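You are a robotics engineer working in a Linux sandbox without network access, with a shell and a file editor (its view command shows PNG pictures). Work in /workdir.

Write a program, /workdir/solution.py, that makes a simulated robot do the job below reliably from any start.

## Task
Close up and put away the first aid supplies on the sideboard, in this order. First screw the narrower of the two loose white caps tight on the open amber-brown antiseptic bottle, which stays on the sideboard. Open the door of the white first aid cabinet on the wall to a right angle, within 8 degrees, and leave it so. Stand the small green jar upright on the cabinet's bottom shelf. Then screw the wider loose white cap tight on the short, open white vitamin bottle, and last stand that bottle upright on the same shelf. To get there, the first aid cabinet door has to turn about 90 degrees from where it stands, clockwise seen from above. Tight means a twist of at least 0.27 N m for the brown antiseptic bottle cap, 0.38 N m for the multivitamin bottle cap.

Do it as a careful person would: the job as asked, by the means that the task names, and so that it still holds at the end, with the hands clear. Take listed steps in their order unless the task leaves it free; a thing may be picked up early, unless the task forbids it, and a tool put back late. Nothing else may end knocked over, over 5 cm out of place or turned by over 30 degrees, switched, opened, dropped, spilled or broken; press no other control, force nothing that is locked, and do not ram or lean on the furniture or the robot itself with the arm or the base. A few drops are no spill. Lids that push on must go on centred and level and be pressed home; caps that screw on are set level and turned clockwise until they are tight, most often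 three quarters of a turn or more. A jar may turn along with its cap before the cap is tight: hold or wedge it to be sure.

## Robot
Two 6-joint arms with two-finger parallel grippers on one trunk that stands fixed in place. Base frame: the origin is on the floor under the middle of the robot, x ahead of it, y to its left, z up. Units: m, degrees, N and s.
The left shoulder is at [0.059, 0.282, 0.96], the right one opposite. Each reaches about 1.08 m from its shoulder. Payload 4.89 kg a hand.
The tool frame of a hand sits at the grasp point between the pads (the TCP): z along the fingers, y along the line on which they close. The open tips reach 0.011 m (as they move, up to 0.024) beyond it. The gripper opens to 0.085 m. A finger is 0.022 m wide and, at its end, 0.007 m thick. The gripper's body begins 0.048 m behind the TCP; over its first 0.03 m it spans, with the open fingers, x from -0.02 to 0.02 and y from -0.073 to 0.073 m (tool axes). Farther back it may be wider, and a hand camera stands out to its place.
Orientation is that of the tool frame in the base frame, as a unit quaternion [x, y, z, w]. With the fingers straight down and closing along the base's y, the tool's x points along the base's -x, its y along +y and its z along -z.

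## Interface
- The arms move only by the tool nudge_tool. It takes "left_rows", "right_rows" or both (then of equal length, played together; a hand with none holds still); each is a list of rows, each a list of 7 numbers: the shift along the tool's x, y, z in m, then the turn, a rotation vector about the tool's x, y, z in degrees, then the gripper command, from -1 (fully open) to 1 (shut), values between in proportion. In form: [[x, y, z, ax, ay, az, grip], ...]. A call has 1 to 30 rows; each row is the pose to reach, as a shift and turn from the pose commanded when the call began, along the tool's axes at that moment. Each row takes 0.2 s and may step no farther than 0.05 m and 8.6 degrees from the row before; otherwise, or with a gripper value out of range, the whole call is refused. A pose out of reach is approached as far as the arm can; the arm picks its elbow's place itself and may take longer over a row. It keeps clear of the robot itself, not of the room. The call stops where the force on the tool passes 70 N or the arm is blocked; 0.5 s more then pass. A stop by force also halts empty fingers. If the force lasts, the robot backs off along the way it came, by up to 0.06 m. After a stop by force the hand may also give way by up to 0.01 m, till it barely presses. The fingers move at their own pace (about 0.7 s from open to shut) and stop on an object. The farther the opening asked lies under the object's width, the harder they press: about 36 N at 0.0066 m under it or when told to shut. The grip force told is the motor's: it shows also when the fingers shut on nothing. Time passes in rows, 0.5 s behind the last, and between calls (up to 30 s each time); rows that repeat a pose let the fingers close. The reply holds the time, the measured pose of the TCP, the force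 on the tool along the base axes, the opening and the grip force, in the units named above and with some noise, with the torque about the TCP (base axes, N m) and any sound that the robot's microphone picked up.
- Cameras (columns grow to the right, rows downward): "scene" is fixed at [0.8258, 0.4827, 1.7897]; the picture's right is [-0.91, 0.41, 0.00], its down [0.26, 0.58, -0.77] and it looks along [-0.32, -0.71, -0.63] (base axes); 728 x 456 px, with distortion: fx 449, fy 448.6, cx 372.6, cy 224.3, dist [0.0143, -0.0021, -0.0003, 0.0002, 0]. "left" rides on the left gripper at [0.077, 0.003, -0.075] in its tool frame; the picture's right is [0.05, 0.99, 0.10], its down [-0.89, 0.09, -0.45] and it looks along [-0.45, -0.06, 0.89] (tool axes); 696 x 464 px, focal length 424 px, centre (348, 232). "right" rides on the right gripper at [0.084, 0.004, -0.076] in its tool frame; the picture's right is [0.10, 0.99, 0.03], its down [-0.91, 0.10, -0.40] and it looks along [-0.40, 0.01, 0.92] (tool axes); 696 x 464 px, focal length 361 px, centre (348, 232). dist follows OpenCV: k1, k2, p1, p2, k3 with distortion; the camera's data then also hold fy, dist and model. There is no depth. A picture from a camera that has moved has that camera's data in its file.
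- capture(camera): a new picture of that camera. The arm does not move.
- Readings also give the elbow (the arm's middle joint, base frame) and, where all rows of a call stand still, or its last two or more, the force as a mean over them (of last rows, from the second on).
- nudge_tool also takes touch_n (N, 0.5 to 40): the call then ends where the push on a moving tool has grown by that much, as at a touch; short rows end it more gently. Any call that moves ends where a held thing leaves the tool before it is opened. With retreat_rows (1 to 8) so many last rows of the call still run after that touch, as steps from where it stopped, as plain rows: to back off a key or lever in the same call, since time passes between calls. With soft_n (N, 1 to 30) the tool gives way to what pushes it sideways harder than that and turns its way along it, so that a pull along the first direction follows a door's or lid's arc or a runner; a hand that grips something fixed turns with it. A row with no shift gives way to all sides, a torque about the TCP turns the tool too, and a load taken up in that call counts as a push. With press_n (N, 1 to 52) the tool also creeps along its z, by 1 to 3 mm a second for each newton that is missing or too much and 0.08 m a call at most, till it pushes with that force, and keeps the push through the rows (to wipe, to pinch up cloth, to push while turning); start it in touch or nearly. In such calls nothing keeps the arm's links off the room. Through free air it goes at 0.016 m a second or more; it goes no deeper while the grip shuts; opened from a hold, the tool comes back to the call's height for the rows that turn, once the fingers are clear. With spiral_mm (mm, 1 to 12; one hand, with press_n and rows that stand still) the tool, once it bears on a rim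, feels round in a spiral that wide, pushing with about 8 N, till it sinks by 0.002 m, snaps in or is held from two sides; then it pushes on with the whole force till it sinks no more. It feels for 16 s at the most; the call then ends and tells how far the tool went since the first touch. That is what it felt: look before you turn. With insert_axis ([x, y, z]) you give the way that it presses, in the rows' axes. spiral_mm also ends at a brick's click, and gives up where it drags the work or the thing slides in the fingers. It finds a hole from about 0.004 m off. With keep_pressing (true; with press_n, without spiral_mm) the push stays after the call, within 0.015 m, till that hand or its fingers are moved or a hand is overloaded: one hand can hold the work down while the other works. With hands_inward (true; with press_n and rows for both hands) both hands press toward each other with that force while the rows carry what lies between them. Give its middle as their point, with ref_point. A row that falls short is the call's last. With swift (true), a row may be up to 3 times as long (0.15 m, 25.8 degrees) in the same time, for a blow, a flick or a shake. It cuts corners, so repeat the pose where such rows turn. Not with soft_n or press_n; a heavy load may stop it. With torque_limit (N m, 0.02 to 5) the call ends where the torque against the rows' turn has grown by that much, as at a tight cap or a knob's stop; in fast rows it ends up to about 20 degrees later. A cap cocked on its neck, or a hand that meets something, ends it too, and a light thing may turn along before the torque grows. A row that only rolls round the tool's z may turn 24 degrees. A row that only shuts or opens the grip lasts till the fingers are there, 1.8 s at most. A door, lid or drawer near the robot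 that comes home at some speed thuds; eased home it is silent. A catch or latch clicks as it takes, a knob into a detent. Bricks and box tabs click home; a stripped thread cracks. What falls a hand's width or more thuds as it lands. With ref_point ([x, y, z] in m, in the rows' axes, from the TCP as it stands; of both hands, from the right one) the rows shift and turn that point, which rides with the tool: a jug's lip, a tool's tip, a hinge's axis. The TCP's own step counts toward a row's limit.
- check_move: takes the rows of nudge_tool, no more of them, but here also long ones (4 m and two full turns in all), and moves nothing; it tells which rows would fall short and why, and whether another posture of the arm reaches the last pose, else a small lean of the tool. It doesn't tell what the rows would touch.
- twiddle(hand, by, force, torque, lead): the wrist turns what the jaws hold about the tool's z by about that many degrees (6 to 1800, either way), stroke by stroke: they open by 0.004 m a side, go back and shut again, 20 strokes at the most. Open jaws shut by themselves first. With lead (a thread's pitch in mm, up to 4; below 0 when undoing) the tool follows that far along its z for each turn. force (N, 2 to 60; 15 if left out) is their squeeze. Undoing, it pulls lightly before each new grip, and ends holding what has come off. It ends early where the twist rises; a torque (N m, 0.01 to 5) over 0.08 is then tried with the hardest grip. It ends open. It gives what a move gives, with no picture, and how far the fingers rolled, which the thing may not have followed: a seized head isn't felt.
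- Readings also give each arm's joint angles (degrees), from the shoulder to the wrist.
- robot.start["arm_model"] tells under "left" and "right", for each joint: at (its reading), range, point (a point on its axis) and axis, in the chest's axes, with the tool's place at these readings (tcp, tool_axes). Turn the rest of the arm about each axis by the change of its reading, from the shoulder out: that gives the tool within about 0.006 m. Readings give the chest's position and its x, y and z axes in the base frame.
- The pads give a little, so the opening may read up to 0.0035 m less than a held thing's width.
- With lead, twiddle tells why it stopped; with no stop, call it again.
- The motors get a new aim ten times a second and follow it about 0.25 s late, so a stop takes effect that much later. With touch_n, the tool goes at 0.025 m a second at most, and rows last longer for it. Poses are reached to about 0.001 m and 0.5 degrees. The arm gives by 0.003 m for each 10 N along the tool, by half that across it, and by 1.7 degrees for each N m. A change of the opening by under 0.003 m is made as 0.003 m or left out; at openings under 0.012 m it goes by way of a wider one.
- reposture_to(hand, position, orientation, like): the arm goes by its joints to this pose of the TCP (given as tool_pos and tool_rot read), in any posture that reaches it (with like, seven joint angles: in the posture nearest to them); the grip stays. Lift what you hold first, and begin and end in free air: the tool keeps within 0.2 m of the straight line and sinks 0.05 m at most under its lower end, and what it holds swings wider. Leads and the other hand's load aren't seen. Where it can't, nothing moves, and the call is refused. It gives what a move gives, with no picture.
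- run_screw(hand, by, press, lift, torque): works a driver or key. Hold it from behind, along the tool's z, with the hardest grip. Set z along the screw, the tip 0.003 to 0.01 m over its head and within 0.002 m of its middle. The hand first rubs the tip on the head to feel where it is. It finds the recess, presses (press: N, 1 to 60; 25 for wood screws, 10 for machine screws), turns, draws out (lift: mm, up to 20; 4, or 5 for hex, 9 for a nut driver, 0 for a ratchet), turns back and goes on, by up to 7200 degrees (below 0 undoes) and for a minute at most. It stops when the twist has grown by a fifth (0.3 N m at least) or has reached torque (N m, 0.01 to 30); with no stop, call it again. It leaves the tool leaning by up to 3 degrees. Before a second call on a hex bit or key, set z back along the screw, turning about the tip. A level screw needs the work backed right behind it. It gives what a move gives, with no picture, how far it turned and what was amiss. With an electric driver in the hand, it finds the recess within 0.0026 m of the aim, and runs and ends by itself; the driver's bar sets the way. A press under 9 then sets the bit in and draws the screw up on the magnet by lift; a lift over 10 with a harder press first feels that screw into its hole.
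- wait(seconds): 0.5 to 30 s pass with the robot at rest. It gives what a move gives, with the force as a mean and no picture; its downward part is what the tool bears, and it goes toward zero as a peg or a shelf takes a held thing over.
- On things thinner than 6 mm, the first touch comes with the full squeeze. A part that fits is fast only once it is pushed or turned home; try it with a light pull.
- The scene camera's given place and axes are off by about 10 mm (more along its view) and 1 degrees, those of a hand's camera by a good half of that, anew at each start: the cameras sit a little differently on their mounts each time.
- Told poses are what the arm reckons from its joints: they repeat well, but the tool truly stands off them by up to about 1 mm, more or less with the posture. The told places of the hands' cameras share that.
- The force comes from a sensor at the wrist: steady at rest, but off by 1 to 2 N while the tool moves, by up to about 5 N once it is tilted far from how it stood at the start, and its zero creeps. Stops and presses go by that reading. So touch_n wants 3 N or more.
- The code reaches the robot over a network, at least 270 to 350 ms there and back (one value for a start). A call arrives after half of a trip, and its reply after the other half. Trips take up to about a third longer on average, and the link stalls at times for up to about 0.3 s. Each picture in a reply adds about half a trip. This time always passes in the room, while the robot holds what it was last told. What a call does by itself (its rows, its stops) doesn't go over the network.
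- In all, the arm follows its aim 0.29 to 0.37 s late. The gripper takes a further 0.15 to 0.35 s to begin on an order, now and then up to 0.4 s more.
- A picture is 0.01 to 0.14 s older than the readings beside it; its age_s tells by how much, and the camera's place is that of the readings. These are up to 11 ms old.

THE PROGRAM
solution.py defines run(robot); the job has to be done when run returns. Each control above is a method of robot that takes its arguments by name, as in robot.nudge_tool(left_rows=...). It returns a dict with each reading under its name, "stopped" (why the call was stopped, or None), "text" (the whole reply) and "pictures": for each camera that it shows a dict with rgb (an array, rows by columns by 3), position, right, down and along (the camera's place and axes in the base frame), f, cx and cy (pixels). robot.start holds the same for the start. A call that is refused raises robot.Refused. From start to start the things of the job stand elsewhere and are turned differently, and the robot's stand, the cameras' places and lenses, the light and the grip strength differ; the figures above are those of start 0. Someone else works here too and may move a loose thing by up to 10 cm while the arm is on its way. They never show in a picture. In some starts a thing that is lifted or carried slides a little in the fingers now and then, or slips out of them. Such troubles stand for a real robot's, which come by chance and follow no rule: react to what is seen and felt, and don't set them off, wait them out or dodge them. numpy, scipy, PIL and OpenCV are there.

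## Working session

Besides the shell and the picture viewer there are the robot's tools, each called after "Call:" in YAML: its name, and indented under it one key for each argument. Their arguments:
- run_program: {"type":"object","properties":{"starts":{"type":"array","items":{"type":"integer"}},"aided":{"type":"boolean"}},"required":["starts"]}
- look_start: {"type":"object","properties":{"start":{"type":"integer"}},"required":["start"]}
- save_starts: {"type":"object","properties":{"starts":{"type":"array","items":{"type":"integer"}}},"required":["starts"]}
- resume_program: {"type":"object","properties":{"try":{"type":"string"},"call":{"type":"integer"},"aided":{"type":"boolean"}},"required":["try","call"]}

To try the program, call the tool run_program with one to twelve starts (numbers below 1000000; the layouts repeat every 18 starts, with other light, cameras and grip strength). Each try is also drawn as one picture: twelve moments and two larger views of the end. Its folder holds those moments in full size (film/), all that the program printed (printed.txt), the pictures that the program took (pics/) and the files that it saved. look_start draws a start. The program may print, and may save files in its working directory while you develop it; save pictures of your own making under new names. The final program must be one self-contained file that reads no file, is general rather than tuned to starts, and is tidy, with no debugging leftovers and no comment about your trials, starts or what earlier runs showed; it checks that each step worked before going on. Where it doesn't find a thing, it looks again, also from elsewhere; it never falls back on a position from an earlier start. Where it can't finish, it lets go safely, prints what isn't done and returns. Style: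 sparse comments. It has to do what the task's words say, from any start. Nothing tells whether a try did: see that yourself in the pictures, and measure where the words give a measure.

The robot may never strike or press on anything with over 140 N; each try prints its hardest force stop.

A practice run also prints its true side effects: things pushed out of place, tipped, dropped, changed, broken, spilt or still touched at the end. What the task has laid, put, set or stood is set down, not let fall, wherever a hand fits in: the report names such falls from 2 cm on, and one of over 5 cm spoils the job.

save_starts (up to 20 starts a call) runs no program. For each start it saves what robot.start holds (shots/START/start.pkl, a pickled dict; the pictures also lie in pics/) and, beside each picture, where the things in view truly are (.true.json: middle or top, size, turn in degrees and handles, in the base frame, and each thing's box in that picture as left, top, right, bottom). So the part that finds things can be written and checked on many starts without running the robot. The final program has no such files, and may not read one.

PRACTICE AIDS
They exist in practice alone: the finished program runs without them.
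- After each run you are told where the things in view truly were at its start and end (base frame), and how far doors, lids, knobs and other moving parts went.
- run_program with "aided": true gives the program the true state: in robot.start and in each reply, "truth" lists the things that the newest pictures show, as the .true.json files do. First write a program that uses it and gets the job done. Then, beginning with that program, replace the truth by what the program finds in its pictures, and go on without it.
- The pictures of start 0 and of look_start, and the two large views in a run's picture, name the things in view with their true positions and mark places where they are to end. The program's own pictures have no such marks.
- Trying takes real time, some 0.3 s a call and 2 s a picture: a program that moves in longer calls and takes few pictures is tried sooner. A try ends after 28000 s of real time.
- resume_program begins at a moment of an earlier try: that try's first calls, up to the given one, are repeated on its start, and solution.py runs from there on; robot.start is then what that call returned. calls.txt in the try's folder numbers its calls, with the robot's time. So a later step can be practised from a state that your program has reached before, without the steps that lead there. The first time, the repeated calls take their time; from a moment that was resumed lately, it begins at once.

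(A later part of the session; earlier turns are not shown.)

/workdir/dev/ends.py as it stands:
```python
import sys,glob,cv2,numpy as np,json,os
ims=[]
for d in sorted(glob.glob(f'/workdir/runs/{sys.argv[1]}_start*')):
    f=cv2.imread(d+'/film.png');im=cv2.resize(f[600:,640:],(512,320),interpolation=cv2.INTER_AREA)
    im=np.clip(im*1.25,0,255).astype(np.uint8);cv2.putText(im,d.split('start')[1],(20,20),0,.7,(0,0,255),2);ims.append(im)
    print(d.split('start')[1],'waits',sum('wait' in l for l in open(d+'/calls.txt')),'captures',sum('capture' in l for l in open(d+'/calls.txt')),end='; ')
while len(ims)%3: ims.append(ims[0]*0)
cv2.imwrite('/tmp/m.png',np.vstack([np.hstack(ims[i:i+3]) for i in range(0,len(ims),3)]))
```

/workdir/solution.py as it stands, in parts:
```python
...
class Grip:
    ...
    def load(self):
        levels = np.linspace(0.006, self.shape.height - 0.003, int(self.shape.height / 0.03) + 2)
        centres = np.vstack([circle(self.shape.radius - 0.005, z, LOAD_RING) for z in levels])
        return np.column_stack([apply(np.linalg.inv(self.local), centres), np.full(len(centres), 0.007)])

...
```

Call:
run_program:
  starts: [2701,2703,2704,2706,2707,2708,2709,2710,2711,2712]

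```text
start 2701: the program ran to its end; ended at 621 s after 172 calls; force stops 0; side effects: none; picture: runs/074_start2701/film.png
truly, at the start (base frame, m): brown antiseptic bottle middle [0.873, -0.108, 0.872], turned 160.0 degrees; first aid cabinet door middle [0.874, -0.007, 1.355], turned to 0.0 degrees (shut 0.0, open 105.0); green balm jar middle [0.714, 0.15, 0.831], turned 96.0 degrees; multivitamin bottle middle [0.645, 0.087, 0.854], turned -95.0 degrees
truly, at the end (base frame, m): brown antiseptic bottle middle [0.874, -0.106, 0.872], turned 161.0 degrees; first aid cabinet door middle [0.696, 0.179, 1.355], turned to 91.3 degrees (shut 0.0, open 105.0); green balm jar middle [0.918, 0.001, 1.163], turned 26.0 degrees; bottom first aid cabinet shelf top [0.947, -0.01, 1.138], turned -93.0 degrees; multivitamin bottle middle [0.918, -0.09, 1.186], turned -95.0 degrees
truly, parts that move: first aid cabinet door turns from 0 (shut) to 105 (open) degrees: 0 at the start, 0 to 91.3 on the way, 91.3 at the end; kitchen scale tare button slides from 0 (shut) to 2 (open) mm: -0 at the start, -0 to -0 on the way, -0 at the end; surface cleaner bottle trigger turns from 0 (shut) to 20 (open) degrees: -0 at the start, -0 to -0 on the way, -0 at the end; right sideboard door turns from 0 (shut) to 108 (open) degrees: 0 at the start, 0 to 0 on the way, 0 at the end
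Both bottles are capped, the cabinet stands open and the supplies are on its bottom shelf.

start 2703: the program ran to its end; ended at 611 s after 166 calls; force stops 0; side effects: none; picture: runs/074_start2703/film.png
truly, at the start (base frame, m): brown antiseptic bottle middle [0.84, 0.097, 0.871], turned -32.0 degrees; first aid cabinet door middle [0.851, 0.089, 1.355], turned to 0.0 degrees (shut 0.0, open 105.0); green balm jar middle [0.666, 0.225, 0.83], turned 99.0 degrees; multivitamin bottle middle [0.624, 0.066, 0.853], turned 93.0 degrees
truly, at the end (base frame, m): brown antiseptic bottle middle [0.839, 0.098, 0.871], turned -30.0 degrees; first aid cabinet door middle [0.643, 0.243, 1.355], turned to 91.6 degrees (shut 0.0, open 105.0); green balm jar middle [0.892, 0.104, 1.162], turned 113.0 degrees; bottom first aid cabinet shelf top [0.924, 0.099, 1.137], turned -83.0 degrees; multivitamin bottle middle [0.905, 0.016, 1.185], turned 112.0 degrees
truly, parts that move: first aid cabinet door turns from 0 (shut) to 105 (open) degrees: 0 at the start, 0 to 91.6 on the way, 91.6 at the end; kitchen scale tare button slides from 0 (shut) to 2 (open) mm: -0 at the start, -0 to -0 on the way, -0 at the end; surface cleaner bottle trigger turns from 0 (shut) to 20 (open) degrees: -0 at the start, -0 to -0 on the way, -0 at the end; right sideboard door turns from 0 (shut) to 108 (open) degrees: 0 at the start, 0 to 0 on the way, 0 at the end
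Both bottles are capped, the cabinet stands open and the supplies are on its bottom shelf.

start 2704: the program ran to its end; ended at 668 s after 184 calls; force stops 0; side effects: none; picture: runs/074_start2704/film.png
truly, at the start (base frame, m): brown antiseptic bottle middle [0.846, -0.088, 0.861], turned 143.0 degrees; first aid cabinet door middle [0.877, -0.15, 1.344], turned to 0.0 degrees (shut 0.0, open 105.0); green balm jar middle [0.765, -0.026, 0.82], turned 65.0 degrees; multivitamin bottle middle [0.631, -0.276, 0.843], turned 15.0 degrees
truly, at the end (base frame, m): brown antiseptic bottle middle [0.846, -0.086, 0.861], turned 140.0 degrees; first aid cabinet door middle [0.706, 0.041, 1.344], turned to 91.0 degrees (shut 0.0, open 105.0); green balm jar middle [0.914, -0.235, 1.152], turned 74.0 degrees; bottom first aid cabinet shelf top [0.95, -0.156, 1.127], turned -95.0 degrees; multivitamin bottle middle [0.927, -0.153, 1.175], turned 18.0 degrees
truly, parts that move: first aid cabinet door turns from 0 (shut) to 105 (open) degrees: 0 at the start, 0 to 91 on the way, 91 at the end; kitchen scale tare button slides from 0 (shut) to 2 (open) mm: -0 at the start, -0 to -0 on the way, -0 at the end; surface cleaner bottle trigger turns from 0 (shut) to 20 (open) degrees: -0 at the start, -0 to -0 on the way, -0 at the end; right sideboard door turns from 0 (shut) to 108 (open) degrees: 0 at the start, 0 to 0 on the way, 0 at the end
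Both bottles are capped, the cabinet stands open and the supplies are on its bottom shelf.

start 2706: the program ran to its end; ended at 840 s after 225 calls; force stops 0; side effects: none; picture: runs/074_start2706/film.png
truly, at the start (base frame, m): brown antiseptic bottle middle [0.718, 0.515, 0.873], turned -124.0 degrees; first aid cabinet door middle [0.661, 0.541, 1.357], turned to 0.0 degrees (shut 0.0, open 105.0); green balm jar middle [0.482, 0.54, 0.832], turned 129.0 degrees; multivitamin bottle middle [0.5, 0.364, 0.855], turned 74.0 degrees
truly, at the end (base frame, m): brown antiseptic bottle middle [0.719, 0.515, 0.873], turned -126.0 degrees; first aid cabinet door middle [0.405, 0.556, 1.357], turned to 90.9 degrees (shut 0.0, open 105.0); green balm jar middle [0.753, 0.501, 1.164], turned 34.0 degrees; bottom first aid cabinet shelf top [0.717, 0.588, 1.139], turned -50.0 degrees; multivitamin bottle middle [0.699, 0.575, 1.187], turned 90.0 degrees
truly, parts that move: first aid cabinet door turns from 0 (shut) to 105 (open) degrees: 0 at the start, 0 to 90.9 on the way, 90.9 at the end; kitchen scale tare button slides from 0 (shut) to 2 (open) mm: -0 at the start, -0 to -0 on the way, -0 at the end; surface cleaner bottle trigger turns from 0 (shut) to 20 (open) degrees: -0 at the start, -0 to -0 on the way, -0 at the end; top sideboard drawer slides from 0 (shut) to 308 (open) mm: 0 at the start, 0 to 0 on the way, 0 at the end; right sideboard door turns from 0 (shut) to 108 (open) degrees: 0 at the start, 0 to 0 on the way, 0 at the end
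Both bottles are capped, the cabinet stands open and the supplies are on its bottom shelf.

start 2707: the program ran to its end; ended at 869 s after 227 calls; force stops 0; side effects: none; picture: runs/074_start2707/film.png
truly, at the start (base frame, m): brown antiseptic bottle middle [0.59, -0.678, 0.867], turned 39.0 degrees; first aid cabinet door middle [0.536, -0.703, 1.35], turned to 0.0 degrees (shut 0.0, open 105.0); green balm jar middle [0.546, -0.511, 0.826], turned 40.0 degrees; multivitamin bottle middle [0.241, -0.655, 0.849], turned 117.0 degrees
truly, at the end (base frame, m): brown antiseptic bottle middle [0.59, -0.678, 0.867], turned 37.0 degrees; first aid cabinet door middle [0.546, -0.445, 1.35], turned to 91.4 degrees (shut 0.0, open 105.0); green balm jar middle [0.569, -0.735, 1.158], turned 40.0 degrees; bottom first aid cabinet shelf top [0.585, -0.757, 1.133], turned -139.0 degrees; multivitamin bottle middle [0.512, -0.795, 1.181], turned 33.0 degrees; balm jar lid middle [0.569, -0.735, 1.18], turned 40.0 degrees; multivitamin bottle cap middle [0.512, -0.795, 1.223], turned 84.0 degrees; vitamin D bottle middle [0.585, -0.757, 1.33], turned -140.0 degrees; vitamin D bottle cap middle [0.585, -0.757, 1.372], turned -140.0 degrees; vitamin D bottle middle [0.666, -0.686, 1.33], turned -137.0 degrees; vitamin D bottle cap middle [0.666, -0.686, 1.372], turned -137.0 degrees; box of plasters middle [0.666, -0.686, 1.185], turned -137.0 degrees
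truly, parts that move: first aid cabinet door turns from 0 (shut) to 105 (open) degrees: 0 at the start, 0 to 91.4 on the way, 91.4 at the end; kitchen scale tare button slides from 0 (shut) to 2 (open) mm: -0 at the start, -0 to -0 on the way, -0 at the end; surface cleaner bottle trigger turns from 0 (shut) to 20 (open) degrees: -0 at the start, -0 to -0 on the way, -0 at the end; light switch rocker turns from -7 (shut) to 7 (open) degrees: 7 at the start, 7 to 7 on the way, 7 at the end; top sideboard drawer slides from 0 (shut) to 308 (open) mm: 0 at the start, 0 to 0 on the way, 0 at the end
Both bottles are capped, the cabinet stands open and the supplies are on its bottom shelf.

start 2708: the program ran to its end; ended at 602 s after 172 calls; force stops 0; side effects: none; picture: runs/074_start2708/film.png
truly, at the start (base frame, m): brown antiseptic bottle middle [0.893, 0.163, 0.871], turned -145.0 degrees; first aid cabinet door middle [0.894, 0.023, 1.355], turned to 0.0 degrees (shut 0.0, open 105.0); green balm jar middle [0.741, 0.135, 0.83], turned 85.0 degrees; multivitamin bottle middle [0.649, -0.147, 0.853], turned 165.0 degrees
truly, at the end (base frame, m): brown antiseptic bottle middle [0.894, 0.162, 0.871], turned -145.0 degrees; first aid cabinet door middle [0.702, 0.193, 1.355], turned to 91.1 degrees (shut 0.0, open 105.0); green balm jar middle [0.944, -0.063, 1.162], turned 95.0 degrees; bottom first aid cabinet shelf top [0.967, 0.026, 1.137], turned -88.0 degrees; multivitamin bottle middle [0.944, 0.026, 1.185], turned -163.0 degrees
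truly, parts that move: first aid cabinet door turns from 0 (shut) to 105 (open) degrees: 0 at the start, 0 to 91.1 on the way, 91.1 at the end; kitchen scale tare button slides from 0 (shut) to 2 (open) mm: -0 at the start, -0 to -0 on the way, -0 at the end; surface cleaner bottle trigger turns from 0 (shut) to 20 (open) degrees: -0 at the start, -0 to -0 on the way, -0 at the end; top sideboard drawer slides from 0 (shut) to 308 (open) mm: 0 at the start, 0 to 0 on the way, 0 at the end; right sideboard door turns from 0 (shut) to 108 (open) degrees: 0 at the start, 0 to 0 on the way, 0 at the end
Both bottles are capped, the cabinet stands open and the supplies are on its bottom shelf.

start 2709: the program ran to its end; ended at 680 s after 185 calls; force stops 0; side effects: none; picture: runs/074_start2709/film.png
truly, at the start (base frame, m): brown antiseptic bottle middle [0.759, -0.104, 0.864], turned 61.0 degrees; first aid cabinet door middle [0.804, -0.131, 1.348], turned to 0.0 degrees (shut 0.0, open 105.0); green balm jar middle [0.642, 0.058, 0.823], turned 66.0 degrees; multivitamin bottle middle [0.733, -0.275, 0.846], turned 176.0 degrees
truly, at the end (base frame, m): brown antiseptic bottle middle [0.761, -0.107, 0.864], turned 63.0 degrees; first aid cabinet door middle [0.633, 0.061, 1.348], turned to 91.1 degrees (shut 0.0, open 105.0); green balm jar middle [0.849, -0.131, 1.155], turned 67.0 degrees; bottom first aid cabinet shelf top [0.877, -0.137, 1.13], turned -95.0 degrees; multivitamin bottle middle [0.845, -0.215, 1.178], turned -167.0 degrees
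truly, parts that move: first aid cabinet door turns from 0 (shut) to 105 (open) degrees: 0 at the start, 0 to 91.1 on the way, 91.1 at the end; kitchen scale tare button slides from 0 (shut) to 2 (open) mm: -0 at the start, -0 to -0 on the way, -0 at the end; surface cleaner bottle trigger turns from 0 (shut) to 20 (open) degrees: -0 at the start, -0 to -0 on the way, -0 at the end; top sideboard drawer slides from 0 (shut) to 308 (open) mm: 0 at the start, 0 to 0 on the way, 0 at the end; right sideboard door turns from 0 (shut) to 108 (open) degrees: 0 at the start, 0 to 0 on the way, 0 at the end
Both bottles are capped, the cabinet stands open and the supplies are on its bottom shelf.

start 2710: the program ran to its end; ended at 940 s after 239 calls; force stops 0; side effects: none; picture: runs/074_start2710/film.png
truly, at the start (base frame, m): brown antiseptic bottle middle [0.574, 0.656, 0.874], turned -99.0 degrees; first aid cabinet door middle [0.63, 0.618, 1.357], turned to 0.0 degrees (shut 0.0, open 105.0); green balm jar middle [0.402, 0.61, 0.833], turned 143.0 degrees; multivitamin bottle middle [0.503, 0.48, 0.856], turned 45.0 degrees
truly, at the end (base frame, m): brown antiseptic bottle middle [0.578, 0.658, 0.874], turned -98.0 degrees; first aid cabinet door middle [0.374, 0.609, 1.357], turned to 91.0 degrees (shut 0.0, open 105.0); green balm jar middle [0.729, 0.583, 1.165], turned 32.0 degrees; bottom first aid cabinet shelf top [0.681, 0.67, 1.14], turned -45.0 degrees; multivitamin bottle middle [0.658, 0.662, 1.188], turned 97.0 degrees
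truly, parts that move: first aid cabinet door turns from 0 (shut) to 105 (open) degrees: 0 at the start, 0 to 91 on the way, 91 at the end; kitchen scale tare button slides from 0 (shut) to 2 (open) mm: -0 at the start, -0 to -0 on the way, -0 at the end; surface cleaner bottle trigger turns from 0 (shut) to 20 (open) degrees: -0 at the start, -0 to -0 on the way, -0 at the end; top sideboard drawer slides from 0 (shut) to 308 (open) mm: 0 at the start, 0 to 0 on the way, 0 at the end; right sideboard door turns from 0 (shut) to 108 (open) degrees: 0 at the start, 0 to 0 on the way, 0 at the end
Both bottles are capped, the cabinet stands open and the supplies are on its bottom shelf.

start 2711: the program ran to its end; ended at 683 s after 206 calls; force stops 0; side effects: none; picture: runs/074_start2711/film.png
truly, at the start (base frame, m): brown antiseptic bottle middle [0.805, 0.063, 0.859], turned -22.0 degrees; first aid cabinet door middle [0.815, -0.075, 1.343], turned to 0.0 degrees (shut 0.0, open 105.0); green balm jar middle [0.68, 0.047, 0.818], turned 82.0 degrees; multivitamin bottle middle [0.71, -0.073, 0.841], turned -47.0 degrees
truly, at the end (base frame, m): brown antiseptic bottle middle [0.806, 0.062, 0.859], turned -22.0 degrees; first aid cabinet door middle [0.639, 0.113, 1.343], turned to 91.3 degrees (shut 0.0, open 105.0); green balm jar middle [0.86, -0.082, 1.15], turned 89.0 degrees; bottom first aid cabinet shelf top [0.888, -0.079, 1.125], turned -94.0 degrees; multivitamin bottle middle [0.858, -0.165, 1.173], turned -27.0 degrees
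truly, parts that move: first aid cabinet door turns from 0 (shut) to 105 (open) degrees: 0 at the start, 0 to 91.3 on the way, 91.3 at the end; kitchen scale tare button slides from 0 (shut) to 2 (open) mm: -0 at the start, -0 to -0 on the way, -0 at the end; surface cleaner bottle trigger turns from 0 (shut) to 20 (open) degrees: -0 at the start, -0 to -0 on the way, -0 at the end; top sideboard drawer slides from 0 (shut) to 308 (open) mm: 0 at the start, 0 to 0 on the way, 0 at the end; right sideboard door turns from 0 (shut) to 108 (open) degrees: 0 at the start, 0 to 0 on the way, 0 at the end
Both bottles are capped, the cabinet stands open and the supplies are on its bottom shelf.

start 2712: the program ran to its end; ended at 625 s after 172 calls; force stops 0; side effects: none; picture: runs/074_start2712/film.png
truly, at the start (base frame, m): brown antiseptic bottle middle [0.825, 0.081, 0.865], turned 75.0 degrees; first aid cabinet door middle [0.833, -0.114, 1.349], turned to 0.0 degrees (shut 0.0, open 105.0); green balm jar middle [0.699, 0.028, 0.824], turned 79.0 degrees; multivitamin bottle middle [0.618, 0.06, 0.847], turned 21.0 degrees
truly, at the end (base frame, m): brown antiseptic bottle middle [0.825, 0.077, 0.865], turned 78.0 degrees; first aid cabinet door middle [0.666, 0.082, 1.349], turned to 91.1 degrees (shut 0.0, open 105.0); green balm jar middle [0.879, -0.116, 1.156], turned 10.0 degrees; bottom first aid cabinet shelf top [0.905, -0.122, 1.131], turned -97.0 degrees; multivitamin bottle middle [0.869, -0.199, 1.179], turned 14.0 degrees
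truly, parts that move: first aid cabinet door turns from 0 (shut) to 105 (open) degrees: 0 at the start, 0 to 91.1 on the way, 91.1 at the end; kitchen scale tare button slides from 0 (shut) to 2 (open) mm: -0 at the start, -0 to -0 on the way, -0 at the end; surface cleaner bottle trigger turns from 0 (shut) to 20 (open) degrees: -0 at the start, -0 to -0 on the way, -0 at the end; right sideboard door turns from 0 (shut) to 108 (open) degrees: 0 at the start, 0 to 0 on the way, 0 at the end; top sideboard drawer slides from 0 (shut) to 308 (open) mm: 0 at the start, 0 to 0 on the way, 0 at the end
Both bottles are capped, the cabinet stands open and the supplies are on its bottom shelf.
```

```bash
cd /workdir && md5sum solution.py runs/074_start2712/solution.py && python3 dev/ends.py 074; echo; cat > dev/ends2.py <<'EOF'
import glob,cv2,numpy as np,json
E={2701:([.874,-.106,.872],[.918,.001,1.163],[.918,-.09,1.186]),2703:([.839,.098,.871],[.892,.104,1.162],[.905,.016,1.185]),2704:([.846,-.086,.861],[.914,-.235,1.152],[.927,-.153,1.175]),2706:([.719,.515,.873],[.753,.501,1.164],[.699,.575,1.187]),2707:([.59,-.678,.867],[.569,-.735,1.158],[.512,-.795,1.181]),2708:([.894,.162,.871],[.944,-.063,1.162],[.944,.026,1.185]),2709:([.761,-.107,.864],[.849,-.131,1.155],[.845,-.215,1.178]),2710:([.578,.658,.874],[.729,.583,1.165],[.658,.662,1.188]),2711:([.806,.062,.859],[.86,-.082,1.15],[.858,-.165,1.173]),2712:([.825,.077,.865],[.879,-.116,1.156],[.869,-.199,1.179])}
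cols=[]
for s,P in E.items():
    fs=sorted(glob.glob(f'/workdir/runs/074_start{s}/pics/*.png'));col=[]
    for c,h,cand in zip(P,(.095,.045,.07),(fs[-1:]+fs[-9:-2],fs[-9:],fs[-2:])):
        best=None
        for f in cand:
            j=json.load(open(f[:-3]+'json'));R=np.array([j['right'],j['down'],j['along']]);q=(np.array(c)+[[0,0,-h],[0,0,h],[0,0,.7*h],[0,0,0]]-j['position'])@R.T
            if q[:,2].min()<.05: continue
            p=q[:,:2]/q[:,2:]*j['f']+[j['cx'],j['cy']]
            ok=((p[2:]>8)&(p[2:]<[688,330])).all() and not((abs(p[2:,0]-348)<200)&(p[2:,1]>290)).any() or (h==.07 and f==fs[-2])
            key=(ok,f==fs[-1] and h>.09,f>=fs[-2],np.linalg.norm(p[0]-p[1]))
            if best is None or key>best[0]: best=(key,f,p)
        _,f,p=best;M,_=cv2.estimateAffinePartial2D(np.float32([p[0],p[1],p[:2].mean(0)]),np.float32([[75,200],[75,0],[75,100]]))
        col.append(np.clip(cv2.warpAffine(cv2.imread(f),M,(150,200),flags=cv2.INTER_CUBIC)*1.35,0,255).astype(np.uint8))
    im=np.vstack(col);cv2.putText(im,str(s),(2,14),0,.5,(0,255,255),1);cols.append(im)
cv2.imwrite('/tmp/m.png',np.hstack(cols))
EOF
python3 dev/ends2.py; for s in 2706 2707 2710 2711; do echo -n "$s: "; grep capture runs/074_start$s/calls.txt | awk '{printf "%s ", $1}'; echo; done
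```

```text
a131591c695934b27401cd035c75f2c1  solution.py
a131591c695934b27401cd035c75f2c1  runs/074_start2712/solution.py
2701 waits 0 captures 27; 2703 waits 0 captures 25; 2704 waits 0 captures 26; 2706 waits 0 captures 32; 2707 waits 0 captures 32; 2708 waits 0 captures 25; 2709 waits 0 captures 25; 2710 waits 0 captures 32; 2711 waits 0 captures 25; 2712 waits 0 captures 25; 
2706: 3 5 7 9 11 15 17 20 22 24 29 38 43 48 53 59 86 94 97 105 117 124 126 131 147 155 165 170 176 201 218 225 
2707: 3 5 7 9 11 16 18 20 22 25 30 38 45 51 56 63 96 104 117 127 130 138 148 152 161 168 174 179 185 212 224 226 
2710: 3 5 7 9 11 16 19 21 23 25 32 40 48 54 59 65 92 100 103 111 124 130 132 137 152 160 173 178 188 213 230 239 
2711: 3 5 7 9 11 15 17 19 21 23 27 37 42 49 105 107 114 124 132 141 146 153 192 203 205 
```

View /tmp/m.png

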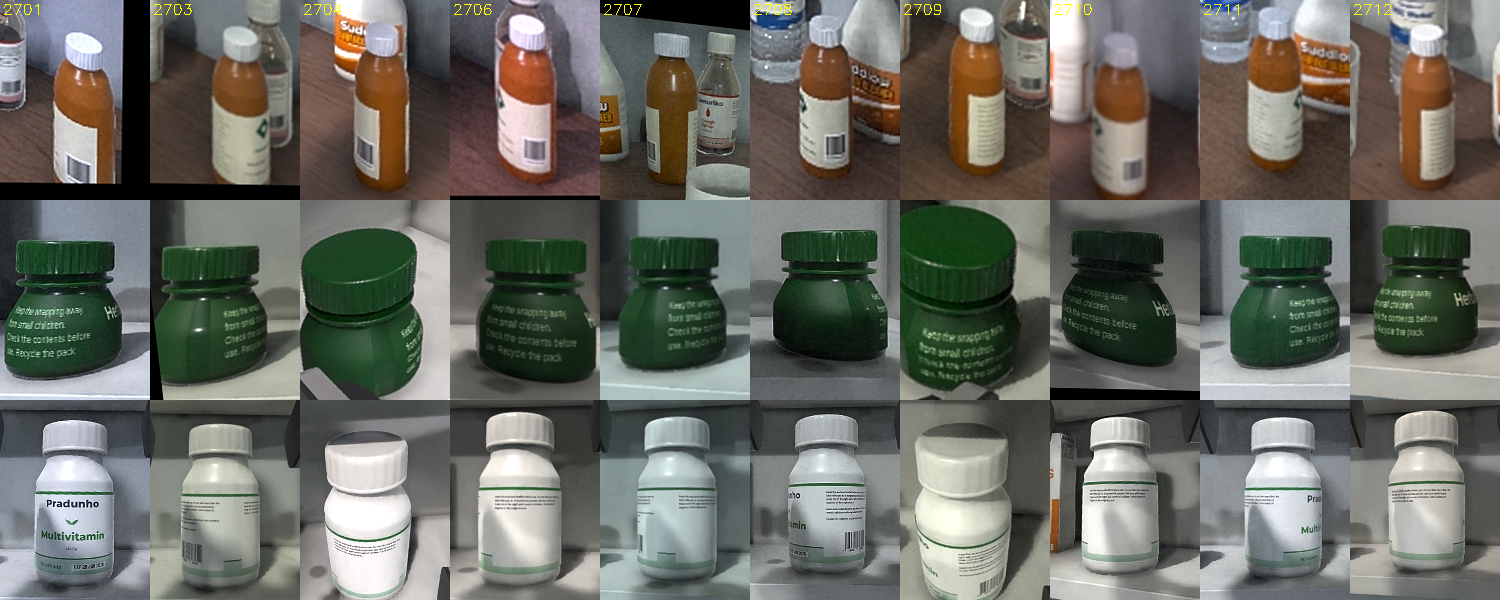

